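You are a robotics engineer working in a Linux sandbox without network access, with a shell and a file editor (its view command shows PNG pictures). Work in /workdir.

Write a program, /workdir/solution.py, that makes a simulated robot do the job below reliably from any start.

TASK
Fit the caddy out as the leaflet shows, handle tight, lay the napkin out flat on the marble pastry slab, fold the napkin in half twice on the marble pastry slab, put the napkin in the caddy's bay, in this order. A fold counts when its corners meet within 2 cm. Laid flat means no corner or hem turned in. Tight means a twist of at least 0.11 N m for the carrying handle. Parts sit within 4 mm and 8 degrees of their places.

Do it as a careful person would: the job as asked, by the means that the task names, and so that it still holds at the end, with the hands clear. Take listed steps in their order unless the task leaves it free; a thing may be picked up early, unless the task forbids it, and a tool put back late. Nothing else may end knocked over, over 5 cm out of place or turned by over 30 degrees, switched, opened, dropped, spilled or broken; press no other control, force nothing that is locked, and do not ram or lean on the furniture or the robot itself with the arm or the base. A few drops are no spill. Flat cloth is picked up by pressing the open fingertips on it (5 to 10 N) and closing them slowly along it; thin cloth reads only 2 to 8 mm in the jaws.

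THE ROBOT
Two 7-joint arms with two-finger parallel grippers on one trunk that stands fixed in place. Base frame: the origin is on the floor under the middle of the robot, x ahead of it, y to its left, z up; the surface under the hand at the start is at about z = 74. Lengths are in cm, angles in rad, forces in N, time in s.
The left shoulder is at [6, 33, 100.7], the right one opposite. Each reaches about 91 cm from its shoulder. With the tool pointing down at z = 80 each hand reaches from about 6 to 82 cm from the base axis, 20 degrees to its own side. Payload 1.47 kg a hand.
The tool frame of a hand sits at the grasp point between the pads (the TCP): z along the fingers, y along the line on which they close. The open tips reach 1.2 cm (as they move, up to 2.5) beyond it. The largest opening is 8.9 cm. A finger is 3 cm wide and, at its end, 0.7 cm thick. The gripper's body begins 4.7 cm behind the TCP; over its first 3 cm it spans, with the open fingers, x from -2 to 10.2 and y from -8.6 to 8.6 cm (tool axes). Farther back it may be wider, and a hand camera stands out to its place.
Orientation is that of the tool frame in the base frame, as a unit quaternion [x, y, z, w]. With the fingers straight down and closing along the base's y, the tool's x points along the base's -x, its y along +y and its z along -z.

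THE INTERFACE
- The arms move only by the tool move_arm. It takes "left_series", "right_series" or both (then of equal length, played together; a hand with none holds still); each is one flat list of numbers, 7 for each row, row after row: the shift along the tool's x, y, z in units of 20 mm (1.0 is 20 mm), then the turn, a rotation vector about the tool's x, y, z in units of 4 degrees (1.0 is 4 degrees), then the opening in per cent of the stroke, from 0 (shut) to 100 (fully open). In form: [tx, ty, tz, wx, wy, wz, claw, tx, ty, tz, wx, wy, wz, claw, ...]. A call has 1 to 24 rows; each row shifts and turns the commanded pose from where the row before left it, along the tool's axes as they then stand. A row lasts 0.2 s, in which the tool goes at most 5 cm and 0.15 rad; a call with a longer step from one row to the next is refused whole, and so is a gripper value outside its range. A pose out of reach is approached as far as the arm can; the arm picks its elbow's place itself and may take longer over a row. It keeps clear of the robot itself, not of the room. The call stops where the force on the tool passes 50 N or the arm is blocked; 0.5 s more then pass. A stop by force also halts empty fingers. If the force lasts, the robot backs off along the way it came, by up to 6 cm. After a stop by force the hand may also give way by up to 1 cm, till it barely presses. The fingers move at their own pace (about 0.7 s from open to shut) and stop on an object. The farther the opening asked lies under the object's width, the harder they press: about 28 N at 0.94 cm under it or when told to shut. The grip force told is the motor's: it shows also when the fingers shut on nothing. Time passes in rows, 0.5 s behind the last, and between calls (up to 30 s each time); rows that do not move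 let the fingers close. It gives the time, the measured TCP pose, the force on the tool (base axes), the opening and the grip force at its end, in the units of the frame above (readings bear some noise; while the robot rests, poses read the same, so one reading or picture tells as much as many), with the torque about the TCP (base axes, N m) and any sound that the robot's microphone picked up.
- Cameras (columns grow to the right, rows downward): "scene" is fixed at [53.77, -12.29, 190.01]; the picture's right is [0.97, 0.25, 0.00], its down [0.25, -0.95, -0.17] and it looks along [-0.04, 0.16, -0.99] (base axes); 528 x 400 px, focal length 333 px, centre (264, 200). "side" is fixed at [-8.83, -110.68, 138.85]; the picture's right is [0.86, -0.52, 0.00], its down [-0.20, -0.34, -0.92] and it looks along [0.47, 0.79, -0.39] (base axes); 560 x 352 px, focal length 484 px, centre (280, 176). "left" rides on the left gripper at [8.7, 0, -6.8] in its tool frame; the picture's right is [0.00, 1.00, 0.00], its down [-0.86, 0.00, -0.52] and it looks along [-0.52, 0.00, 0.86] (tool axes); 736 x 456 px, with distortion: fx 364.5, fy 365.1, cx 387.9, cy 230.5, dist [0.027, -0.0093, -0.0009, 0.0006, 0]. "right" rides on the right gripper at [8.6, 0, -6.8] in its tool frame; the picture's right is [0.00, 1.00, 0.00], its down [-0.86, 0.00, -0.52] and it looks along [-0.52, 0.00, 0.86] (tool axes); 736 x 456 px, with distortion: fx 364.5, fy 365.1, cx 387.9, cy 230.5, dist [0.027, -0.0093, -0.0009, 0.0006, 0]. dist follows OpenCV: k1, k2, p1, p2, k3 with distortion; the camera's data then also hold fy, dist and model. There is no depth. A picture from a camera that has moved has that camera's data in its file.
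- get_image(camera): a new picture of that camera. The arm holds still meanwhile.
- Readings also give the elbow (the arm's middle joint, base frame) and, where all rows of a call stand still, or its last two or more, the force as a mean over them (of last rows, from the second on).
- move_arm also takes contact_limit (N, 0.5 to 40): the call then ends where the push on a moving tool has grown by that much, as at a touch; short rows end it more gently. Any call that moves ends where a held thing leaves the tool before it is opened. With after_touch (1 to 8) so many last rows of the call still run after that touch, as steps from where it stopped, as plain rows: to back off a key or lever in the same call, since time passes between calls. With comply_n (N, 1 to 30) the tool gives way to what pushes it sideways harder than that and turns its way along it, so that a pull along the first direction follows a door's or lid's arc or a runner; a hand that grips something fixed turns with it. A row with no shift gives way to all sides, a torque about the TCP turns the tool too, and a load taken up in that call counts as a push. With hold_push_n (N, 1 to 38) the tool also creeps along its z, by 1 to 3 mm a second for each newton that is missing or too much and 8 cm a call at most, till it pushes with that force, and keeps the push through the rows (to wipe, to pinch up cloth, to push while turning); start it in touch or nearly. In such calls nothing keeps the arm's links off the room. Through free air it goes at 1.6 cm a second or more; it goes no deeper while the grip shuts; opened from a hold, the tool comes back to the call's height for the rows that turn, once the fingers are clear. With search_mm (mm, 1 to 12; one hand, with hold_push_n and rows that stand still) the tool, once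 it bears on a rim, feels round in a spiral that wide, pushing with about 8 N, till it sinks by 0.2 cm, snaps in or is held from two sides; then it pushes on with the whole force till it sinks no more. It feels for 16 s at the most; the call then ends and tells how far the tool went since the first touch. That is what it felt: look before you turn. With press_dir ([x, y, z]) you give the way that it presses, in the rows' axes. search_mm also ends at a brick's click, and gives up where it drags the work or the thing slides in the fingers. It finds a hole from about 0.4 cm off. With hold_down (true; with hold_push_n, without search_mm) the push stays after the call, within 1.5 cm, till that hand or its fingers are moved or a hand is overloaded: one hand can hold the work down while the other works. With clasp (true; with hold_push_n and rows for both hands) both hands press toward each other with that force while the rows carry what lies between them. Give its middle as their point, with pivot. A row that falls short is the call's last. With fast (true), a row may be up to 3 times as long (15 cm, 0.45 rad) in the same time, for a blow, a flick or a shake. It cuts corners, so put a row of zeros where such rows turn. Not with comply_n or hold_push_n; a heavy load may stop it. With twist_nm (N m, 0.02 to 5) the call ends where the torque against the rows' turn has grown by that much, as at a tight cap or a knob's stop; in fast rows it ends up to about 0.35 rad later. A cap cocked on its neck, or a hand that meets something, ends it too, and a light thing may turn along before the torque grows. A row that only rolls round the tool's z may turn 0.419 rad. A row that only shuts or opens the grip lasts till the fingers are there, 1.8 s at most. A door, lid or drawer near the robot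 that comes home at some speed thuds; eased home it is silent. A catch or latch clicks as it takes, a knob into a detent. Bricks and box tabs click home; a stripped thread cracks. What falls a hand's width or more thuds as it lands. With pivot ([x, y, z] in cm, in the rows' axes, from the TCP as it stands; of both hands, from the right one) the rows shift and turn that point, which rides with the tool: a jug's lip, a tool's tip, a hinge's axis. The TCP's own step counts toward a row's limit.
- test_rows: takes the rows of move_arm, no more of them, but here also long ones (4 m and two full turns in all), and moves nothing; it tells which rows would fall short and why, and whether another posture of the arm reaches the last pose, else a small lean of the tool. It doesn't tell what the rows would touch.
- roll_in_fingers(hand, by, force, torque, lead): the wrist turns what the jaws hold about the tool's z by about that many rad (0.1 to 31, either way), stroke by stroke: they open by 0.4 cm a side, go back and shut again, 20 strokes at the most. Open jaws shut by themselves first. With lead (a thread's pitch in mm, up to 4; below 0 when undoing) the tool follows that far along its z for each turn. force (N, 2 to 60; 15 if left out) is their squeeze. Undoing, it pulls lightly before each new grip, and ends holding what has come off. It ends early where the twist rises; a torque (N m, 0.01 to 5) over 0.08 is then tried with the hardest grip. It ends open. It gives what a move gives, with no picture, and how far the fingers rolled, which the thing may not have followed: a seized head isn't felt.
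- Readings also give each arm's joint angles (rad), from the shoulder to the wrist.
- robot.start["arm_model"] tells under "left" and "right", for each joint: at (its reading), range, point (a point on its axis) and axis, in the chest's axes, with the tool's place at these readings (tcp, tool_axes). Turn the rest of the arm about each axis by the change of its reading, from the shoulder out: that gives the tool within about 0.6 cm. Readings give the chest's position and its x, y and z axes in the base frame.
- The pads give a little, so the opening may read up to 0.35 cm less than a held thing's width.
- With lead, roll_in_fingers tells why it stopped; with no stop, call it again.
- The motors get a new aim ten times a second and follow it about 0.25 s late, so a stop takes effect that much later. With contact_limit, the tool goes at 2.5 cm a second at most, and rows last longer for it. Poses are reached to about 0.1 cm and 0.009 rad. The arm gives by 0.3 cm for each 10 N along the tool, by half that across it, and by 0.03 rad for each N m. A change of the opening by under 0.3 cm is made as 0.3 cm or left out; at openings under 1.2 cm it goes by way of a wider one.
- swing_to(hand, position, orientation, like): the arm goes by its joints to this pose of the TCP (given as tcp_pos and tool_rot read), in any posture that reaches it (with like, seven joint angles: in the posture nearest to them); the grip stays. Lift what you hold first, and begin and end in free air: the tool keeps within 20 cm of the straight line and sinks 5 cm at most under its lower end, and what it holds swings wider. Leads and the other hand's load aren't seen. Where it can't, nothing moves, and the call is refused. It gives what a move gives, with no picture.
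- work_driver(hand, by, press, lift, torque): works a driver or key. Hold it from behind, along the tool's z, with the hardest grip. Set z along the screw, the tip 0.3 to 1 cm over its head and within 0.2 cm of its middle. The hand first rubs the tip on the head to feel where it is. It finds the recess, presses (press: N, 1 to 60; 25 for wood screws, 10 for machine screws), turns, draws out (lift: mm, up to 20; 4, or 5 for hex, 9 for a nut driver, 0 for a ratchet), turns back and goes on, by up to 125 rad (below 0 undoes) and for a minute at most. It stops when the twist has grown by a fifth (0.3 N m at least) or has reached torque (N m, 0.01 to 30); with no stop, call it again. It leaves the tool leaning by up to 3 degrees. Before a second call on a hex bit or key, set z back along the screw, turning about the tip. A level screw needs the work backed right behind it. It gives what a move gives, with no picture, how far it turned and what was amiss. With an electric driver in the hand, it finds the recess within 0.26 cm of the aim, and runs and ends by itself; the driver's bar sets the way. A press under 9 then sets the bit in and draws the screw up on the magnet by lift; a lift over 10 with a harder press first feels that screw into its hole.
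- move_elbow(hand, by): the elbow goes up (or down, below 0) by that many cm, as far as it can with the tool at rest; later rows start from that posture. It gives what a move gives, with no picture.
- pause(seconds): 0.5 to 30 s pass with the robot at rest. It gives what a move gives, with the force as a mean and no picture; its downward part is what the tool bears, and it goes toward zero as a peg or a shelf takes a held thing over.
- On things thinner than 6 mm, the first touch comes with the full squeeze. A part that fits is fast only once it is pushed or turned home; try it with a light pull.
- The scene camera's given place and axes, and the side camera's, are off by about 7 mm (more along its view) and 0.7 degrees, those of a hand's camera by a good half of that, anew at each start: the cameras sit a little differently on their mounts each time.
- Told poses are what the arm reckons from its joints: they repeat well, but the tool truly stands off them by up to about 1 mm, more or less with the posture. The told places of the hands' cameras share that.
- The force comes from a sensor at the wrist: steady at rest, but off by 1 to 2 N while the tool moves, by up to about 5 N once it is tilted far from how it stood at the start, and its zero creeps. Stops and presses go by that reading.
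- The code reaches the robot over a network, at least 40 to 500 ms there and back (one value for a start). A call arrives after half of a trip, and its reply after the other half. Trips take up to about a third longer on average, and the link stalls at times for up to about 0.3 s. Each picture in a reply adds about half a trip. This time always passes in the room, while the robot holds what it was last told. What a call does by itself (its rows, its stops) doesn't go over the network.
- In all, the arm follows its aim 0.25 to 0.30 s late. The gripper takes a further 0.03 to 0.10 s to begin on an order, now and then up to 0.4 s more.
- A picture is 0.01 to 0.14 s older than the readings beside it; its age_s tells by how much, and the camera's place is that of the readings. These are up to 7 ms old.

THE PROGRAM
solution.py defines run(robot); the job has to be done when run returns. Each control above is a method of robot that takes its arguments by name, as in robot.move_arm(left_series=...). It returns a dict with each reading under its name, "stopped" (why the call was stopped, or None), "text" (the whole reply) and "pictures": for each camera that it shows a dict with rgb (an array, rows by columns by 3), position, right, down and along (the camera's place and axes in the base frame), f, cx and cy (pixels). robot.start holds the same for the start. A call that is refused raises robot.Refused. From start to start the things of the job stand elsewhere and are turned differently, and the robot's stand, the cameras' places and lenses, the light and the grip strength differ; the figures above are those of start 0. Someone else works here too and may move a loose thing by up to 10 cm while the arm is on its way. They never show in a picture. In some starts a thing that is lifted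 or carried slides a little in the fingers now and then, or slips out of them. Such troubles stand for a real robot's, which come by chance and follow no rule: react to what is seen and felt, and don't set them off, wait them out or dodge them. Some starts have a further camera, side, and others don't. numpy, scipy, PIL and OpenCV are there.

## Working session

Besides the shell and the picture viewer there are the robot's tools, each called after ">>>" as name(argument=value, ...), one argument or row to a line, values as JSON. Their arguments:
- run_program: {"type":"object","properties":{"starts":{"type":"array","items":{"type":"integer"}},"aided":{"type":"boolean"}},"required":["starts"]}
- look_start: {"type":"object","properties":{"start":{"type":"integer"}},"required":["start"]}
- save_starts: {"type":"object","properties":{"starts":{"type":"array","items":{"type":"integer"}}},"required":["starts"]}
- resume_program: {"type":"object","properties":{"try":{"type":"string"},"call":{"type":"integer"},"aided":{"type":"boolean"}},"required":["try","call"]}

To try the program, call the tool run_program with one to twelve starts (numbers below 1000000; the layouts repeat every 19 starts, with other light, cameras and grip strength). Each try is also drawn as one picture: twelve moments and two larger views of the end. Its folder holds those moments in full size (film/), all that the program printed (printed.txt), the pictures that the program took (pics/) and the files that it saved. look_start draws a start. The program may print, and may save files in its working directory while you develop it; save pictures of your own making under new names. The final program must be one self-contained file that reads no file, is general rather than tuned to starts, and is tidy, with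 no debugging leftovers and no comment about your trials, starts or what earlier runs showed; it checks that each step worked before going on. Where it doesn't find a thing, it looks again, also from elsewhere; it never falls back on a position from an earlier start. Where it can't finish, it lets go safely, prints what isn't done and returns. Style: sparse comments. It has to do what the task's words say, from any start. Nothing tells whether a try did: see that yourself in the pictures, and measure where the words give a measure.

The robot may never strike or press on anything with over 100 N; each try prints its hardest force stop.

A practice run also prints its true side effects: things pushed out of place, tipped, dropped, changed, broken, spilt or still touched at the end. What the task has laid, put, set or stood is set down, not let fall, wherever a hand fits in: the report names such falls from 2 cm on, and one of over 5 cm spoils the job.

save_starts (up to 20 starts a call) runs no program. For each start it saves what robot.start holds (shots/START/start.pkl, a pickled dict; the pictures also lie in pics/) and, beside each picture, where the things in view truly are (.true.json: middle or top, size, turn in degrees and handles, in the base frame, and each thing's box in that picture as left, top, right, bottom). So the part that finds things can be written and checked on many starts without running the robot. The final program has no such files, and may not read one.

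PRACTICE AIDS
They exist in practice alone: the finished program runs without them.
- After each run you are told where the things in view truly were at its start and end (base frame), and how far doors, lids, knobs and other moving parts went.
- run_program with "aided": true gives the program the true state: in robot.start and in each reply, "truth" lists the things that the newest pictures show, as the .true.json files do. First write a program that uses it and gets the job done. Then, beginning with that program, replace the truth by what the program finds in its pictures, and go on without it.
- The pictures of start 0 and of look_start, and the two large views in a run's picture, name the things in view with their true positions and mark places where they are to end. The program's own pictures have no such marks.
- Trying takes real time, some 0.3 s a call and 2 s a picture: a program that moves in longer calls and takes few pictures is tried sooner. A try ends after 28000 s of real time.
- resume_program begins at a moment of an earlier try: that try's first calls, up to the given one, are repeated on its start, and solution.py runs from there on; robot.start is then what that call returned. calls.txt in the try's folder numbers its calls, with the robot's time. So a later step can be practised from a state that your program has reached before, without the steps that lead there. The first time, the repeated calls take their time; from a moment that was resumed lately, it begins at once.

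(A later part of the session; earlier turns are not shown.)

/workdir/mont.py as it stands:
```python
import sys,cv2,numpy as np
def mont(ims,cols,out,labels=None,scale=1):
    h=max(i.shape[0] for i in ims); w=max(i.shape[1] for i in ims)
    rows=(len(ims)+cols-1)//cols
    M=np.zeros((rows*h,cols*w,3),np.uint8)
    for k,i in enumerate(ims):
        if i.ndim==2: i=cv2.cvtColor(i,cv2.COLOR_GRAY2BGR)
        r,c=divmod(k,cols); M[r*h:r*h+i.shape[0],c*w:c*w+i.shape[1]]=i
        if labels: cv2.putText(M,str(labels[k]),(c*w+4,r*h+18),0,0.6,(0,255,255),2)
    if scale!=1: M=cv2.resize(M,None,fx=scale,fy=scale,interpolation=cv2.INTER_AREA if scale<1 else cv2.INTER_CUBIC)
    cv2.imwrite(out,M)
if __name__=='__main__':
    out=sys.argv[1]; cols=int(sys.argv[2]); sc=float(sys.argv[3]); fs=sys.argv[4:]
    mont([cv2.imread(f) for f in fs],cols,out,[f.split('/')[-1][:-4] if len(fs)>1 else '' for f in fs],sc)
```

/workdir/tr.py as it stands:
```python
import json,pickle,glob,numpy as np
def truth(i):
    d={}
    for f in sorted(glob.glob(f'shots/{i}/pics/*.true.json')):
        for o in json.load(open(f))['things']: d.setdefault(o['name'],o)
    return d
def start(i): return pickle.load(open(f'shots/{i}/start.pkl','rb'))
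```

```bash
cd /workdir; cat sm.py; cat t6.py; cat c11.py; ls -d runs/* | sed 's/_start.*//' | uniq -c | awk '$1>2{printf "%s:%s ", $2,$1}'
```

```text
import sys,glob,re
run=sys.argv[1]
for d in sorted(glob.glob(f'runs/{run}_start*'),key=lambda d:int(d.split('start')[1])):
    if len(sys.argv)>2 and d.split('start')[1] not in sys.argv[2:]: continue
    print('==',d)
    cur=''
    for l in open(d+'/log.txt'):
        m=re.match(r'\[(\d+)/(\d+)\] (.*)',l)
        if not m: continue
        t=m.group(3)
        if t.startswith('LOOK'):
            n=t.split()[1]; op=re.search(r'open (\S+)',t).group(1); sz=re.search(r'size \[(.*?)\]',t).group(1); sd=re.search(r'side (\S+)',t).group(1); fl=re.search(r'flaws \[(.*?)\]',t).group(1)
            sz=sorted(float(x) for x in sz.split(','))
            cur+=f' => #{n} {op} {sz[0]:.1f}x{sz[1]:.1f} s{float(sd):.1f} f{max(float(x) for x in fl.split(",")):.1f}'
        elif t.startswith('STAGE'):
            print(cur,'S'+t.split()[1]); cur=''
        elif t.startswith('LAY'):
            cur+=t.split()[1]+('+' if 'sense 1' in t else '-')
        elif t.startswith('widths'):
            cur+=' '+'/'.join('%d'%round(100*float(x)) for x in t[8:-1].split(','))
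        elif t.startswith('HALT'): cur+=' HALT'
        elif t.startswith('NO'): cur+=' NOPLAN '
    print(cur)
"""dry run of flat -> fold -> fold -> stow for layouts"""
import sys,os,time; from tr import *; from fake import Fake
src=open('solution.py').read(); os.chdir('/tmp'); ns={}; exec(compile(src,'solution.py','exec'),ns); globals().update(ns); os.chdir('/workdir')
Fake.test_rows=lambda s,**k: dict(text='ok')
def world(i):
    T=truth(i); rob=Fake(start(i)); rob.thick=0.4; rig=Rig(rob); room=Room(rig); ns['LOG']=open(os.devnull,'w'); slab=Rect(T['marble pastry slab']['top'],0,SLAB); c=T['table caddy']
    L=T.get('caddy leaflet',dict(centre=np.array(c['centre'][:2])+(30,8),yaw=-90))
    for level in range(1,5): room.add(f"leaflet {level}", Rect(L['centre'], np.radians(L['yaw']+90), (LEAFLET[0] * (1.25 - level / 4), LEAFLET[1])), 74+ LEAFLET_HEIGHT * level / 4, 0.3)
    room.brink=Rect(slab.world((0,-24.3)),-np.pi/2)
    rig.move([{h:rig.parked(h) for h in HANDS}])
    f=Fitter.__new__(Fitter); f.rig,f.room,f.slab,f.hand,f.places,f.seated,f.top=rig,room,slab,'left',{},set(SHAPES),76.8; f.note_caddy(Rect(c['centre'],np.radians(c['yaw']),CADDY))
    return Napkin(rig,room,slab,f.caddy)
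class C:
    def __init__(s,r): s.shape=r; s.edges=edges_of(r); s.centre=r.centre; s.corners=r.corners()
if __name__=='__main__':
  for i in map(int,sys.argv[1:]):
    nap=world(i); slab=nap.slab; out=[]; t0=time.time(); P=[]
    def lp(self,plan,options,t):
        P.append(plan)
        if not plan: out.append('NONE'); return
        hold,path,st=plan
        if hold.kind=='stroke': out.append('s'+''.join(h[0] for h in st[0])); return
        m=min(nap.room.margins(h,np.array([s[h][0] for s in st]),np.array([s[h][1] for s in st]),finger_shape(0)).min() for h in st[0])
        out.append('%s %s %d>%d m%.1f l%.2f/%.2f/%.2f %.0fs'%(hold.kind,''.join(h[0] for h in st[0]),np.degrees(wrap(hold.frame.angle)),np.degrees(wrap(path[-1][0].angle+np.pi*(hold.sense<0))),m,*[max(norm(split(r)[0]) for _,r in s.values()) for s in (st[0],st[-min(6,len(st))],st[-1])],time.process_time()-t))
    ns['log_plan']=lp
    nap.shift(C(Rect(slab.centre+(5,-6),0.2,(33,33))))
    nap.attempt([(0,by_hem(h,s,VARIANTS['B'])) for h in edges_of(Rect(slab.centre+(-3,3),0.1,(33,33))) for s in (1,-1)],nap.lays,nap.carry)
    if 1:
        hold,path,_=[p for p in P if p and p[0].kind=='hem'][-1]; g=path[-1][0]; sh=Rect(g.world(hold.outline.mean(0)),g.angle,(33,33)); out.append(str((sh.centre-slab.centre).round(1)))
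        if nap.fold(C(sh)):
            a=[p for p in P if p and p[0].kind=='fold'][-1][0].frame.angle; sh=Rect(sh.centre-8.25*ray(a),a,(16.5,33))
            if nap.fold_again(C(sh)):
                g=P[-1][1][-1][0].centre; sh=Rect(g+(0,6-16.5),0,(16.5,33)); sh=Rect(g+(0,16.5-6),0,(16.5,33))
                if nap.fold_again(C(sh)):
                    sh=Rect(sh.centre+(0,8.25),0,(16.5,16.5))
                    if nap.stow(C(sh)):
                        g=P[-1][1][-1][0].centre; nap.stow(C(Rect(g+(0,2.15),0,(16.3,16.3))))
    print(i,'caddy',round(np.degrees(nap.caddy.angle)),' | '.join(out),flush=True)
# c11.py RUN COLS start[:a-b|:i,j] ...
from lv import *
import re,glob
from tr import truth
ns=lib('core','survey','cloth_see'); globals().update(ns)
run=sys.argv[1]; N=int(sys.argv[2]); ims=[];lab=[]
TRU=os.environ.get('TRU')
for a in sys.argv[3:]:
    s,_,sel=a.partition(':'); s=int(s)
    want=None
    if sel:
        want=set()
        for q in sel.split(','):
            lo,_,hi=q.partition('-'); want|=set(range(int(lo),int(hi or lo)+1))
    d=f'runs/{run}_start{s}'
    txt=open(d+'/log.txt').read(); parts=txt.split('LOOK ')[1:]; slab=Rect(truth(s%19)['marble pastry slab']['top'],0,SLAB)
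    for p in parts:
        k=int(p.split()[0])
        if want and k not in want: continue
        m=re.search(r'LAY (\w+) \[(\S+), (\S+)\] (\S+) (\S+) sense (\S+)',p); o=re.search(r'open (\S+)',p)
        vs=[load(glob.glob(f'{d}/view_{k:03d}_*.pkl')[0],ns)]
        if (f:=glob.glob(f'{d}/view_{k-1:03d}_*.pkl')) and vs[0].time-(w:=load(f[0],ns)).time<8: vs.insert(0,w)
        v=vs[-1]; c=Cloth(vs,v.truth['napkin']['centre'] if v.truth and 'napkin' in v.truth else slab.centre,74.2,slab)
        if m:
            fr=Rect((float(m[2]),float(m[3])),np.radians(float(m[4])))
            for q in fr.world([(0,float(m[5])/2),(0,-float(m[5])/2)]): cv2.circle(c.rgb,tuple(int(round(t)) for t in c.grid.cell(q)[::-1]),9,(0,255,255),2)
        W=1800//N; ims.append(cv2.resize(draw_cloth(c,v,crop=int(os.environ.get('CROP',23)),tips=False),(W,W),interpolation=cv2.INTER_AREA)); lab.append(f"{s}#{k} {o and o[1]} {m[1]+m[6] if m else ''}")
mont(ims,N,'/tmp/a.png',lab)
runs/004:6 runs/005:12 runs/007:12 runs/008:12 runs/009:12 runs/011:8 runs/012:12 runs/044:12 
```

```bash
cd /workdir && cut -c1-260 runs/058*/log.txt; cat c17.py; cat fake.py | head -70
```

```text
[494/5] LOOK 1 open 0.98 top 75.4 gaps [32.0, 32.6, 32.6, 33.0, 45.2, 46.9] z [0.1, 0.1, 0.1, 1.2] area 0.99 size [32.95, 32.56] edges [32.99, 32.33, 32.92, 32.73] dents [0.8, 0.6, 0.6, 0.7, 0.4, 0.2, 0.1, 0.6, 0.4, 0.3, 0.4, 0.6] cut 0 hems [[33, 2.0], [33, 1
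[494/5] STAGE 0 0 []
[494/6] LAY fold [60.45, -20.08] 0 29.19 sense -1 ['left', 'right'] to [-14.47, -0.04] 180 lean [0.01, 0.01] [0.0, 0.0] best [3, 'fold'] tag [3.7, 3.4, True, 0.0] cpu 0.07 tests [1]
[509/29] widths [0.2, 0.16]
[510/34] widths [0.2, 0.16]
[514/47] widths [0.2, 0.16]
[519/60] released 3 [2.2, 2.28] top 76.2 sides [5.0, 33.1, 5.2, 32.7] diag [33.3, 33.3] z [1.9, 0.1, 0.1, 0.8]
[519/60] LAY stroke [39.13, -19.57] 180 29.19 sense 1 ['right', 'left'] to [-10.37, -0.07] 180 lean [0.02, 0.01] [0.02, 0.01] best [0, 'stroke'] tag [7.8, 8.1, True, -0.01] cpu 0.07 tests [1]
[547/119] LOOK 4 open 0.5 top 76.3 gaps [0.8, 3.0, 32.7, 32.7, 32.9, 32.9] z [0.8, 0.1, 0.1, 0.7] local [[-0.6, -16.3], [-0.4, -16.5], [-1.0, 16.4], [1.9, 16.3]] area 0.51 size [16.44, 33.13] edges [16.43, 33.86, 16.46, 32.44] dents [0.1, 0.5, 0.5, 0.5, 16.6, 
[547/119] STAGE 1 0 0.86
[547/119] jut -8.17 0.02
[547/120] LAY slide [39.13, -29.64] 1 0.0 sense 1 ['right'] to [-10.26, -20.7] 0 lean [0.01] [0.01] best [0, 'slide'] tag [2.0, 4.0, False, 0.0] cpu 0.02 tests [1, 1]
[570/159] LOOK 6 open 0.5 top 75.9 gaps [0.5, 2.6, 32.7, 32.8, 32.8, 32.9] z [-0.4, -0.9, 0.1, 0.8] local [[-0.9, -16.3], [-0.7, -16.4], [-0.5, 16.5], [2.0, 16.2]] area 0.47 size [31.37, 16.3] edges [30.67, 16.52, 32.37, 16.01] dents [0.4, 16.9, 16.6, 0.1, 1.9
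[570/159] STAGE 1 1 -0.17
[570/159] jut 2.07 0.0
[570/160] LAY fold [39.55, -44.3] -90 0.0 sense -1 ['right'] to [-10.04, 4.66] 90 lean [1.2] [0.6] best [0, 'fold'] tag [1.57, 5.5, -0.36, 1.2] cpu 0.02 tests [1]
[578/172] side True 0.14 [0.2, -1.4, 0.4]
[578/174] open 7 [8.88, 5.48] top 75.9 sides [0.2, 32.9, 2.5, 32.6] diag [32.8, 32.7] z [-0.4, -1.0, 0.1, 0.8]
[582/188] held 8 [8.88, 0.24] top 75.9 sides [0.4, 33.3, 2.5, 32.8] diag [33.0, 33.1] z [0.8, -0.2, 0.1, 0.8]
[582/188] widths [0.24]
[584/200] held 9 [8.88, 0.24] top 81.4 sides [1.7, 32.1, 2.5, 30.9] diag [31.2, 31.7] z [4.7, 3.2, 0.1, 0.8]
[584/200] widths [0.24]
[590/231] held 10 [8.88, 0.24] top 77.9 sides [0.3, 0.5, 1.9, 2.3] diag [0.4, 2.1] z [0.9, 2.4, 0.1, 0.1]
[590/231] widths [0.24]
[595/249] released 12 [8.88, 2.24] top 75.9 sides [0.5, 0.3, 2.0, 2.7] diag [0.7, 2.2] z [0.2, 1.7, 0.1, 0.2]
[600/255] LOOK 13 open 0.25 top 75.9 gaps [0.7, 1.6, 1.6, 2.0, 2.7, 2.7] z [0.2, 1.7, 0.1, 0.2] local [[0.4, -0.9], [0.3, -0.4], [-0.0, -0.3], [-0.6, 1.6]] area 0.26 size [16.59, 16.72] edges [16.58, 17.06, 16.58, 16.38] dents [0.3, 16.4, 16.1, 0.2, 16.4, 16.4
[600/255] STAGE 2 0 0.76
[600/255] jut -15.26 0.02
[600/256] LAY slide [39.41, -22.54] 1 0.0 sense 1 ['right'] to [-9.97, -20.7] 0 lean [0.01] [0.01] best [0, 'slide'] tag [2.0, 4.0, False, 0.0] cpu 0.02 tests [1, 1]
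[621/313] LOOK 14 open 0.25 top 75.8 gaps [0.6, 1.6, 1.6, 2.1, 2.7, 2.7] z [0.2, 1.7, 0.1, 0.3] local [[0.4, -0.9], [0.3, -0.5], [-0.0, -0.3], [-0.6, 1.7]] area 0.24 size [16.49, 16.03] edges [15.83, 16.26, 16.95, 15.97] dents [0.3, 17.0, 16.8, 0.3, 16.9, 16.4
[621/313] STAGE 2 1 -1.82
[621/313] jut 2.52 0.0
[621/314] LAY stow [39.71, -44.3] -90 0.0 sense 1 ['right'] to [-6.18, 38.99] -173 lean [1.2] [0.5] best [2, 'stow'] tag [2.02, 5.5, -0.36, 1.2] cpu 0.08 tests [1]
[630/323] side True 0.15 [0.3, -1.5, -0.5]
[630/324] open 15 [8.88, 5.48] top 75.8 sides [0.4, 0.3, 2.1, 2.7] diag [0.6, 2.3] z [0.2, 1.7, 0.1, 0.3]
[633/338] held 16 [8.88, 0.4] top 75.9 sides [0.5, 0.6, 2.1, 2.7] diag [0.7, 2.3] z [0.3, 1.6, 0.1, 0.3]
[633/338] widths [0.4]
[636/359] held 17 [8.88, 0.36] top 92.8 sides [2.2, 2.6, 1.7, 1.6] diag [0.5, 3.3] z [1.9, 2.0, 1.6, 1.3]
[636/359] widths [0.36]
[646/416] held 18 [8.88, 0.36] top 96.2 sides [2.0, 3.8, 2.7, 0.4] diag [2.7, 2.4] z [5.6, 6.2, 5.7, 5.3]
[652/453] held 19 [8.88, 0.36] top 80.9 sides [0.2, 1.9, 2.7, 1.1] diag [1.7, 0.9] z [1.8, 2.9, 1.7, 1.7]
[652/453] widths [0.36]
[657/479] released 21 [8.88, 2.24] top 78.2 sides [0.2, 1.9, 2.7, 1.1] diag [1.7, 0.9] z [1.8, 2.9, 1.7, 1.7]
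[668/494] LOOK 22 open 0.26 top 78.2 gaps [1.1, 1.1, 1.5, 1.7, 2.3, 2.7] z [1.8, 2.9, 1.7, 1.7] local [[-0.1, 0.0], [-0.2, 0.3], [0.8, -1.4], [-0.4, 1.1]] area 0.26 size [16.37, 16.91] edges [16.45, 17.51, 16.36, 16.38] dents [0.4, 16.3, 15.8, 0.2, 16.6, 16.6,
[668/494] STAGE 2 2 1.21
Traceback (most recent call last):
  File "solution.py", line 2292, in run
    try: main(*begin(robot))
         ~~~~^^^^^^^^^^^^^^^
  File "solution.py", line 2381, in main
    nap.do()
    ~~~~~~^^
  File "solution.py", line 2187, in do
    self.unfold(cloth)
    ~~~~~~~~~~~^^^^^^^
  File "solution.py", line 2382, in _stop
    def _stop(self, cloth): raise Failed('unfold')
                            ^^^^^^^^^^^^^^^^^^^^^^
<run_path>.Failed: unfold

from lv import *
src=''.join(open(f'src/{n}.py').read()+'\n' for n in 'core survey room parts_see parts_do'.split()); ns={}; exec(src,ns); globals().update(ns)
ns['log']=lambda rig,*a:print(*[np.round(x,2) if isinstance(x,(np.ndarray,float)) else x for x in a[:7]]); ns['NPIC']=[0]; ns['err']=lambda *a:None; ns['TRUTH']={}
class R: table=74.0
for s in (24,32,36,45,56):
    v=load(sorted(glob.glob(f'runs/011_start{s}/view*'))[-1],ns); c=v.truth['table caddy']
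    f=Fitter.__new__(Fitter); f.rig=R; R.table=v.table; f.room=Room(R); f.hand='left'; f.places={}; f.seated=set(SHAPES); f.top=v.table+2.8
    f.note_caddy(Rect(np.array(c['centre'][:2])+0.2,np.radians(c['yaw']),CADDY)); print('==',s,f.caddy.local(v.origin).round(1),v.origin[2])
    print(f.follow_caddy(v,[]), find_caddy([v],74,[],f.caddy) is not None, find_caddy.info, [f.sits(n,v) for n in SHAPES])
"""Kinematics-only stand-in for the robot, to catch plain bugs; pictures come from a callback."""
import numpy as np, pickle
from scipy.spatial.transform import Rotation as R
class Fake:
    class Refused(Exception): pass
    def __init__(s,start):
        s.start=start; s.st={k:v for k,v in start.items() if k!='pictures'}; s.t=0
    def out(s): return dict(s.st,stopped=None,text='',time_s=s.t)
    def move_arm(s,**k):
        for h in ('left','right'):
            if h+'_series' in k:
                rows=np.reshape(k[h+'_series'],(-1,7)); assert 1<=len(rows)<=24
                p=np.array(s.st[h+'_tcp_pos'],float); r=R.from_quat(s.st[h+'_tool_rot'])
                for w in rows:
                    assert np.linalg.norm(w[:3])*2<=5 and np.radians(np.linalg.norm(w[3:6])*4)<=0.15,w
                    p=p+r.apply(w[:3]*2); r=r*R.from_rotvec(np.radians(w[3:6]*4))
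                s.st[h+'_tcp_pos']=p; s.st[h+'_tool_rot']=r.as_quat(); s.st[h+'_gripper_width']=max(rows[-1,6]*0.089,getattr(s,'thick',0.2))
                x=r.as_matrix()[:,0]; sh=np.array([6,33 if h=='left' else -33]); a=np.arctan2(x[1],x[0])-np.arctan2(p[1]-sh[1],p[0]-sh[0])
                s.st[h+'_joint angles']=[0]*6+[(a+np.pi)%(2*np.pi)-np.pi]
        s.t+=0.2*len(rows)+0.8; return s.out()
    def pause(s,seconds): s.t+=seconds; return s.out()
    def roll_in_fingers(s,**k): return dict(s.out(),text='tight')
    def get_image(s,camera): return dict(pictures={camera:s.start['pictures'][camera]})
```

```bash
cd /workdir && grep -E "LOOK|LAY|widths|HALT" runs/057*/log.txt | cut -c1-200 | tail -32; cat c13.py; cat src/xl.py | head -50; cat lv.py
```

```text
[511/38] widths [0.2, 0.16]
[516/57] widths [0.2, 0.16]
[520/76] LAY stroke [39.13, -19.57] 180 29.19 sense 1 ['right', 'left'] to [-10.37, -0.07] 180 lean [0.02, 0.01] [0.02, 0.01] best [0, 'stroke'] tag [7.8, 8.1, True, -0.01] cpu 0.06 tests [1]
[548/128] LOOK 4 open 0.51 top 75.5 gaps [0.8, 1.6, 32.6, 32.6, 33.2, 33.2] z [0.9, 0.1, 0.1, 1.4] local [[-0.1, -16.5], [-0.1, -16.5], [-0.3, 16.7], [0.5, 16.2]] area 0.5 size [33.01, 16.16] edges [3
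[548/129] LAY slide [40.01, -30.28] 2 0.0 sense 1 ['right'] to [-9.31, -21.8] 0 lean [0.01] [0.01] best [0, 'slide'] tag [2.0, 4.0, False, 0.0] cpu 0.01 tests [1, 1]
[572/173] LOOK 6 open 0.47 top 75.5 gaps [1.0, 1.6, 31.7, 32.1, 32.4, 32.9] z [-2.0, -2.5, 0.1, 1.4] local [[-0.5, -16.5], [-0.7, -15.7], [0.3, 16.4], [1.0, 15.8]] area 0.45 size [29.81, 16.2] edges [
[572/176] LAY hem [35.5, -28.86] 179 20.81 sense -1 ['right', 'left'] to [-4.5, 13.8] 90 lean [0.01, 0.0] [0.12, 0.1] best [32, 'hem'] tag [5.6, 4.0, False, 0.0] cpu 1.56 tests [1]
[592/220] widths [0.08, 0.2]
[593/227] widths [0.08, 0.2]
[603/266] widths [0.0, 0.2]
[608/288] LAY stroke [45.0, -9.9] 90 20.81 sense 1 ['right', 'left'] to [-4.5, 9.6] 90 lean [0.12, 0.01] [0.12, 0.01] best [0, 'stroke'] tag [7.8, 8.1, True, -0.01] cpu 0.06 tests [1]
[614/303] HALT stopped in row 3 (left hand): the force on the tool passed its limit at 58 N (the readings are from after the stop) (hand on the other arm); the commanded pose is now the measured one
[627/322] LOOK 11 open 0.41 top 77.7 gaps [8.2, 15.3, 18.8, 23.5, 24.6, 24.7] z [0.1, 0.1, 0.3, 1.0] area 0.42 size [29.49, 16.54] edges [17.86, 19.24, 36.58, 19.25] dents [0.4, 13.8, 13.8, 0.4, 10.1,
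[627/335] LAY tip [40.13, -27.4] -36 0.0 sense -1 ['right'] to [-19.1, 28.13] 105 lean [0.01] [0.0] best [3, 'tip'] tag [4.0, 4.0, False, 0.01] cpu 6.44 tests [1, 1, 1]
[644/362] widths [0.2]
[646/373] widths [0.2]
[656/415] widths [0.2]
[665/434] LOOK 17 open 0.35 top 77.6 gaps [11.5, 14.9, 19.9, 24.7, 25.1, 39.6] z [0.6, 0.1, 1.4, 0.1] area 0.34 size [11.44, 37.76] edges [16.81, 27.68, 10.7, 42.53] dents [1.6, 0.3, 1.3, 1.6, 17.8, 2
[665/437] LAY tip [31.32, -6.88] 168 0.0 sense 1 ['right'] to [-19.1, 28.13] 105 lean [0.0] [0.0] best [0, 'tip'] tag [4.8, 4.0, False, 0.01] cpu 2.18 tests [1]
[679/470] widths [0.24]
[680/484] widths [0.24]
[691/535] widths [0.24]
[701/557] LOOK 23 open 0.33 top 78.9 gaps [12.1, 14.1, 17.1, 21.0, 22.6, 26.1] z [-12.5, 1.1, 0.1, 0.5] area 0.31 size [17.06, 19.52] edges [17.04, 20.48, 18.49, 19.44] dents [1.6, 13.3, 12.8, 0.2, 15
[701/559] LAY tip [35.89, -10.08] -69 0.0 sense 1 ['right'] to [5.25, -18.59] -60 lean [0.01] [0.0] best [5, 'tip'] tag [5.6, 4.0, False, 0.01] cpu 0.7 tests [1]
[713/583] widths [0.2]
[715/591] widths [0.2]
[724/624] widths [0.2]
[734/643] LOOK 29 open 0.53 top 77.8 gaps [9.9, 10.6, 15.1, 24.9, 25.4, 35.8] z [0.1, 0.1, 0.1, 0.1] area 0.54 size [18.56, 33.92] edges [19.41, 31.79, 17.95, 35.97] dents [1.9, 0.5, 3.1, 6.6, 14.0, 1
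[734/647] LAY tip [30.81, -21.69] -147 0.0 sense -1 ['right'] to [-19.1, 28.13] 105 lean [0.0] [0.0] best [1, 'tip'] tag [4.0, 4.0, False, 0.01] cpu 2.33 tests [1, 1]
[749/671] widths [0.2]
[750/681] widths [0.16]
[761/725] widths [0.16]
# raw crops: c13.py RUN COLS start:k ...
from lv import *
ns=lib('core'); globals().update(ns)
run=sys.argv[1]; N=int(sys.argv[2]); ims=[];lab=[]; W=1800//N; H=float(os.environ.get('CROP',21))
for a in sys.argv[3:]:
    s,ks=a.split(':')
    for k in ks.split(','):
        v=load(glob.glob(f'runs/{run}_start{s}/view_{int(k):03d}_*.pkl')[0],ns); n=v.truth['napkin']; q=np.array(n['own_corners'])
        g=Grid(n['centre'],H,2*H/W,74.2); im=np.ascontiguousarray(v.sample(v.rgb,g.points))
        im=top(im)
        for i,p in enumerate(q):
            c=g.cell(p); c=(int(im.shape[1]-1-c[1]),int(im.shape[0]-1-c[0])); cv2.circle(im,c,2,(0,0,255),-1); cv2.putText(im,'%d:%.1f'%(i,p[2]-74),(c[0]-18,c[1]-6),0,0.45,(255,0,0),1)
        ims.append(im[:W,:W]); lab.append(f"{s}#{k} {n['lies_open']} top{n['top_z']-74:.1f}")
mont(ims,N,'/tmp/a.png',lab)
def snap(rig, tag, cams=('right',)):
    for c in cams: rig.picture(c)
    n = TRUTH['napkin']; q = np.array(n['own_corners'])
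    log(rig, tag, NPIC[0], [rig.width(h) for h in HANDS], 'top', n['top_z'], 'sides', np.round([norm(a[:2] - b[:2]) for a, b in zip(q, np.roll(q, -1, 0))], 1), 'diag', np.round([norm(q[0, :2] - q[2, :2]), norm(q[1, :2] - q[3, :2])], 1), 'z', np.round(q[:, 2] - 74, 1))
    return q
def begin(robot):
    rig, room, slab, fitter = setup(robot)
    nap = Napkin(rig, room, slab, fitter.caddy); nap.centre = slab.centre
    return rig, nap
def run(robot):
    try: main(*begin(robot))
    except Exception: print(traceback.format_exc(), file=LOG, flush=True)
def grip(rig, hand, xy, close, z=None):
    heading = bearing(close) + np.pi / 2
    if abs(wrap(heading - rig.outward(hand, xy))) > np.pi / 2: heading += np.pi
    r = tool(heading); return at(xy, rig.table if z is None else z) - TIP * r[:, 2], r
def peek(nap, xy, tag, hand='right'):
    out = ray(nap.rig.outward(hand, xy))
    pose = nap.rig.in_reach(hand, at(xy - 3 * out, 74 + 12), tool(bearing(out), 0.1))
    nap.room.reach(hand, pose, 100)
    nap.rig.call('pause', seconds=0.5); return snap(nap.rig, tag, (hand,))
def nip(nap, xy, close, lift=5, wait=4, o=45, way=(0, 0), hand='right'):
    rig = nap.rig; st = {hand: grip(rig, hand, xy, close)}
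    nap.pinch(Hold('', xy, close, 0, opening=o), st); w = rig.width(hand)
    nap.glide([{hand: (st[hand][0] + lift * UP, st[hand][1])}], 3); rig.call('pause', seconds=wait)
    log(rig, 'nip', w, rig.width(hand))
    nap.glide([{hand: (st[hand][0] + 2 * UP, st[hand][1])}], 3); nap.let_go(np.array(way, float))
def iron(nap, xy, close, o=80, force=5, hand='right'):
    rig = nap.rig; st = {hand: grip(rig, hand, xy, close)}
    nap.hover(st, 3)
    rig.move([{hand: (st[hand][0] - 0.1 * UP, st[hand][1])}], step=1.0, contact_limit=4)
    for grips in ([3] * 3, [*np.linspace(3, o, 14), o, o, o]):
        with suppress(Slipped): rig.play({hand: [[0] * 6 + [g] for g in grips]}, hold_push_n=force)
    log(rig, 'iron', rig.force(hand), rig.pose(hand)[0])
    rig.go(hand, (st[hand][0] + 5 * UP, None))
def stroke(nap, xy, out, o=95, force=5, tilt=0.01, hand='right', shots=False):
    rig = nap.rig; p, r = grip(rig, hand, xy, out); r = turn(tilt * at(across(out), 0) * -1) @ r; p = at(xy, rig.table) - TIP * r[:, 2]
    nap.hover({hand: (p + UP, r)}, 0)
    rig.move([{hand: (p - 0.1 * UP, r)}], step=1.0, contact_limit=3)
    grips = np.linspace(0, o, 17); w = grips / 100 * STROKE; sign = np.sign(r[:2, 1] @ out)
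    rows = [[0, sign * (b - a) / 4, (tip_length(a) - tip_length(b)) / 2, 0, 0, 0, g] for a, b, g in zip(w, w[1:], grips[1:])]
    with suppress(Slipped): rig.play({hand: [[0] * 7] * 2}, hold_push_n=force)
    for part in ([rows[:5], rows[5:9], rows[9:]] if shots else [rows]):
        with suppress(Slipped): rig.play({hand: part}, hold_push_n=force)
        log(rig, 'stroke', rig.force(hand), rig.state[hand + '_wrist_torque'], (r[:, 1] * sign)[2])
        if shots: snap(rig, 'mid', (hand,))
    rig.go(hand, (rig.pose(hand)[0] + 5 * UP, None))
def square(rig, angle):
    q = snap(rig, 'square')[:, :2]
    e = q - np.roll(q, 1, 0); a = np.angle(((e @ [1, 1j]) ** 4).sum()) / 4
import os,sys,pickle,glob,cv2,numpy as np
sys.path.insert(0,'/workdir/src')
from mont import mont
def load(f,ns,mount=None):
    d=pickle.load(open(f,'rb')); p=d['picture']; p['rgb']=cv2.imdecode(p['rgb'],1)
    m=d['mount'] if mount is None else mount; v=ns['View'](p,*d['args'],mount=m[:6] if d['args'] and m is not None else None,white=d.get('white')); v.truth={o['name']:o for o in d['truth'] or []}; v.time=d['time']; v.file=f; v.table=d['table']
    return v
def lib(*names):
    ns={}
    for n in names: exec(compile(open(f'/workdir/src/{n}.py').read(),n,'exec'),ns)
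    return ns
def top(im): return np.ascontiguousarray(im[::-1,::-1,::-1] if im.ndim==3 else im[::-1,::-1])
def draw_cloth(c,v=None,crop=26,tips=True):
    im=c.rgb.copy(); im[~c.seen]//=2; g=c.grid
    P=lambda xy:tuple(int(round(t)) for t in g.cell(xy)[::-1])
    for p in c.outline: im[P(p)[1],P(p)[0]]=(255,255,0)
    for ce,a in c.checks: cv2.circle(im,P(ce),3,(255,255,255),-1)
    for h in c.hems: cv2.line(im,P(h.ends[0]),P(h.ends[1]),(255,0,255),2); cv2.circle(im,P(h.ends[0]),5,(0,0,255),[1,2,-1][int(2*h.corner[0])]); cv2.circle(im,P(h.ends[1]),5,(0,0,255),[1,2,-1][int(2*h.corner[1])])
    if v is not None and 'napkin' in v.truth:
        for q in v.truth['napkin']['own_corners']: cv2.circle(im,P(q),3,(255,0,0),-1)
    x,y=P(c.centre); n=int(crop/g.step); im=cv2.copyMakeBorder(im,n,n,n,n,0)[y:y+2*n,x:x+2*n]
    im=top(im)
    if tips:
        for sc,p,o in c.tips()[:3]:
            q=P(p); q=(n-(q[0]-x),n-(q[1]-y)); cv2.putText(im,'%.1f'%sc,q,0,0.5,(255,0,0),2); cv2.circle(im,q,2,(255,0,0),-1)
    return im
```

```bash
cd /workdir && python3 sm.py 044 | cut -c1-70 | awk '/^==/{printf "\n%s\n",$2; next}{gsub(/ s[0-9.-]+ f[0-9.]+/,""); gsub(/#[0-9]+ /,""); gsub(/ [0-9.]+x[0-9.]+/,""); printf "%s |",$0}'
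```

```text
runs/044_start57
 => 0.31 S0 |tip+ 72 28 28 => 0.29 S0 |tip+ 20 20 20 => 0.31 S0 |part+ 16/120 16/116 16/20 => 0.58 S0 |part+ 16/76 16/16 16/16 => 0.72 S0 |hem+ 16/0 => 0.72 S0 |hem+ 20/20 20/20 20/20 => 0.97 S0 |hem- 0/16 => 0.98 S1 |fold- 0/16 => 0.92 S0 |hem+ 0/16 => 0.97 S0 |hem+ 0/20 => 0.96 S0 |hem- 24/20 16/20 16/20 => 0.9 S0 |hem- 16/20 16/20 16/20 => 0.96 S1 |fold- 4/16 => 0.93 S0 |hem+ 16/20 16/20 16/20 => 0.97 S0 |hem+ 20/20 20/20 20/20 => 0.96 S1 |fold- 48/24 0/20 |
runs/044_start58
 => 0.26 S0 |tip+ 20 20 20 => 0.57 S0 |part- HALT => 0.57 S0 |part- HALT => 0.57 S0 |part+ HALT => 0.57 S0 |tip+ 20 20 20 => 0.68 S0 |part- 0/17 => 0.67 S0 |part- 17/20 17/20 17/20 => 0.6 S0 |hem- 61/17 17/17 20/17 => 0.84 S0 |hem+ 0/51 => 0.93 S0 |hem+ 0/71 => 0.93 S0 |hem- 65/51 0/17 => 0.91 S0 |hem+ 20/51 20/17 20/17 => 0.98 S0 |hem+ 20/17 20/17 20/17 => 0.98 S0 |hem+ 20/7 20/7 20/3 => 0.97 S0 |hem+ 20/20 20/20 20/20 => 0.98 S0 |hem+ 0/17 |
runs/044_start59
 => 0.26 S0 |tip- 16 16 16 => 0.3 S0 |part+ 19/83 19/19 19/19 => 0.42 S0 |part- 19/0 => 0.43 S0 |tip+ 19 19 19 => 0.32 S0 |part- 64/51 16/16 16/16 => 0.67 S0 |part+ 0/0 => 0.66 S0 |part- 56/0 => 0.68 S0 |part+ 56/19 19/19 16/19 => 0.87 S0 |hem+ 16/16 16/16 16/16 => 0.98 S0 |hem+ 0/0 => 0.98 S0 |hem+ 16/56 16/19 16/19 => 0.97 S0 |hem- 16/19 16/19 16/19 => 0.98 S0 |hem+ 16/0 => 0.98 S0 |hem+ 16/19 16/19 16/19 => 0.98 S0 |hem- 19/19 16/19 16/19 => 0.89 S0 |hem+ 72/64 19/16 19/16 |
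runs/044_start60
 => 0.26 S0 |tip+ 19 19 19 => 0.56 S0 |tip- 19 19 19 => 0.59 S0 |part+ 16/80 13/16 13/19 => 0.8 S0 |hem+ 16/16 16/8 16/0 => 1.0 S0 |hem+ 16/0 => 0.98 S0 |hem+ 16/0 => 0.97 S0 |hem+ 67/19 16/19 16/19 => 0.98 S1 |fold- 16/16 16/16 16/16 => 0.43 S0 |tip+ 24 24 24 => 0.5 S0 |tip+ 16 16 16 => 0.48 S0 |tip- 0 => 0.49 S0 |tip+ 16 16 16 => 0.36 S0 |tip+ 19 19 19 => 0.33 S0 |tip+ 19 19 19 => 0.24 S0 |tip- 29 29 29 => 0.38 S0 |tip- 48 19 19 |
runs/044_start61
 => 0.27 S0 |tip- 24 24 24 => 0.4 S0 |part- 0/76 => 0.41 S0 |part+ 15/20 15/20 15/20 => 0.84 S0 |hem+ 0/15 => 0.85 S0 |hem+ 20/20 20/20 20/20 => 0.98 S1 |fold- 60/0 => 0.96 S0 |hem- 15/15 15/15 15/15 => 0.87 S0 |hem+ 0/0 => 0.88 S0 |hem- 80/69 20/15 20/15 => 1.0 S1 |fold- 15/13 15/13 15/13 => 0.51 S2 |fold- 48 43 43 => 0.26 S3 |stow+ 20 => 0.26 S3 |stow+ 52 20 => 0.2 S0 |tip- 0 => 0.21 S0 |tip+ 20 20 20 => 0.42 S0 |tip- 24 24 24 |
runs/044_start64
 => 0.28 S0 |tip- 19 19 19 => 0.37 S0 |part- 17/17 17/17 17/17 => 0.55 S0 |part- 19/55 19/17 19/17 => 0.98 S0 |hem+ 0/0 => 0.98 S0 |hem+ 19/17 19/17 19/17 => 0.97 S0 |hem+ 19/19 19/19 19/19 => 0.97 S0 |hem+ 17/19 17/19 17/19 => 0.99 S0 |hem+ 17/17 17/17 17/17 => 0.98 S0 |hem+ 17/19 17/19 17/19 => 0.99 S0 |hem+ 17/113 17/113 17/0 => 0.38 S0 |tip- 17 17 17 => 0.46 S0 |tip+ 55 24 24 => 0.27 S0 |tip- 108 19 19 => 0.35 S0 |tip- 0 => 0.35 S0 |tip- 19 19 19 => 0.35 S0 |tip- 24 24 24 |
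runs/044_start66
 => 0.27 S0 |tip+ 20 20 20 => 0.56 S0 |part+ 48/76 16/20 16/20 => 0.67 S0 |hem+ 20/0 => 0.68 S0 |hem+ 20/24 20/24 20/24 => 0.98 S0 |hem+ 20/16 20/12 20/12 => 0.98 S0 |hem+ 20/52 20/16 20/16 => 0.97 S0 |hem+ 20/16 20/16 20/16 => 0.99 S0 |hem+ 68/64 20/16 20/16 => 0.99 S0 |hem+ 20/80 20/16 20/16 => 0.98 S0 |hem- 20/16 20/16 20/16 => 0.9 S0 |hem+ 20/80 20/20 20/20 => 0.88 S0 |hem- 0/76 => 0.88 S0 |hem+ 20/20 20/20 20/20 => 0.88 S0 |hem+ 16/20 16/16 16/16 => 0.88 S0 |hem+ 20/72 20/0 => 0.79 S0 |tip- 12 8 8 |
runs/044_start67
 => 0.27 S0 |tip+ 19 19 19 => 0.57 S0 |tip- 19 19 19 => 0.55 S0 |part- 73/100 24/100 24/16 => 0.8 S0 |hem+ 0/0 => 0.79 S0 |hem- 19/0 => 0.81 S0 |hem- 19/65 19/19 19/19 => 0.96 S0 |hem+ 8/81 8/16 8/16 => 0.94 S0 |hem- 76/68 0/16 => 0.92 S0 |hem+ 19/19 19/19 19/19 => 0.98 S0 |hem- 16/81 16/19 16/19 => 0.99 S1 |fold- 0/8 => 0.97 S1 |fold- 19/16 19/16 19/16 => 0.5 S2 |fold- 51 49 49 => 0.26 S3 |stow+ 0 => 0.26 S3 |stow+ 0 => 0.26 S3 |stow+ 0 |
runs/044_start68
 => 0.26 S0 |tip- 61 23 23 => 0.34 S0 |hem+ 72/57 15/23 15/19 => 0.52 S0 |part- 0/68 => 0.51 S0 |part- 8/23 8/23 0/23 => 0.43 S0 |hem+ 46/0 => 0.41 S0 |tip- 19 19 19 => 0.42 S0 |tip- 19 19 19 => 0.49 S0 |part- 11/72 11/23 8/19 => 0.86 S0 |hem+ HALT => 0.86 S0 |hem+ HALT => 0.86 S0 |hem+ 15/0 => 0.86 S0 |part- 0/61 => 0.83 S0 |part+ 61/19 19/19 19/19 => 0.96 S0 |hem+ 61/15 19/15 19/15 => 0.98 S0 |hem+ 19/72 19/15 19/15 => 0.98 S0 |hem+ 19/80 19/15 19/15 |
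runs/044_start69
 => 0.26 S0 |tip+ 21 21 21 => 0.52 S0 |part- 0/0 => 0.54 S0 |part- 0/45 => 0.55 S0 |part+ 0/21 => 0.55 S0 |tip- 21 21 21 => 0.55 S0 |tip+ 21 21 21 => 0.58 S0 |tip+ 24 24 24 => 0.65 S0 |part- 49/66 21/17 21/17 => 0.78 S0 |hem+ 0/73 => 0.76 S0 |hem- 21/17 21/10 21/10 => 0.98 S0 |hem- 45/77 17/0 => 0.98 S0 |hem+ 21/17 21/17 21/17 => 0.98 S0 |hem+ 21/59 21/21 21/21 => 1.0 S0 |hem- HALT => 1.0 S0 |hem+ 0/0 => 0.98 S0 |hem- 21/0 |
runs/044_start71
 => 0.28 S0 |tip+ 21 21 21 => 0.4 S0 |tip- 0 => 0.41 S0 |tip- 16 16 16 => 0.33 S0 |tip- 65 21 21 => 0.44 S0 |tip- 127 120 120 => 0.45 S0 |tip+ 21 21 21 => 0.43 S0 |part- 16/21 16/21 16/21 => 0.72 S0 |part- 21/81 21/21 21/21 => 0.7 S0 |hem+ 0/21 => 0.71 S0 |hem- 21/21 21/21 21/21 => 0.88 S0 |hem- 0/0 => 0.89 S0 |hem- 0/21 HALT => 0.9 S0 |hem+ 16/0 => 0.88 S0 |hem- 0/68 => 0.88 S0 |hem- 60/21 21/21 21/21 => 0.98 S0 |hem+ 16/0 |
runs/044_start72
 => 0.27 S0 |tip+ 84 0 => 0.28 S0 |tip+ 80 32 29 => 0.32 S0 |tip- 25 25 25 => 0.39 S0 |tip- 80 29 29 => 0.37 S0 |tip- 21 15 15 => 0.31 S0 |tip- 21 15 15 => 0.5 S0 |hem- 21/68 21/21 21/15 => 0.88 S0 |hem+ 25/15 25/15 25/15 => 0.97 S1 |fold- 15/8 15/0 => 0.94 S0 |hem+ 25/21 21/21 21/15 => 0.95 S0 |hem+ 21/15 21/15 21/15 => 0.95 S0 |hem- 21/15 21/15 21/15 => 0.97 S1 |fold- HALT => 0.97 S1 |fold- HALT => 0.97 S0 |hem+ 21/80 21/25 21/25 => 0.98 S1 |fold- HALT |
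```

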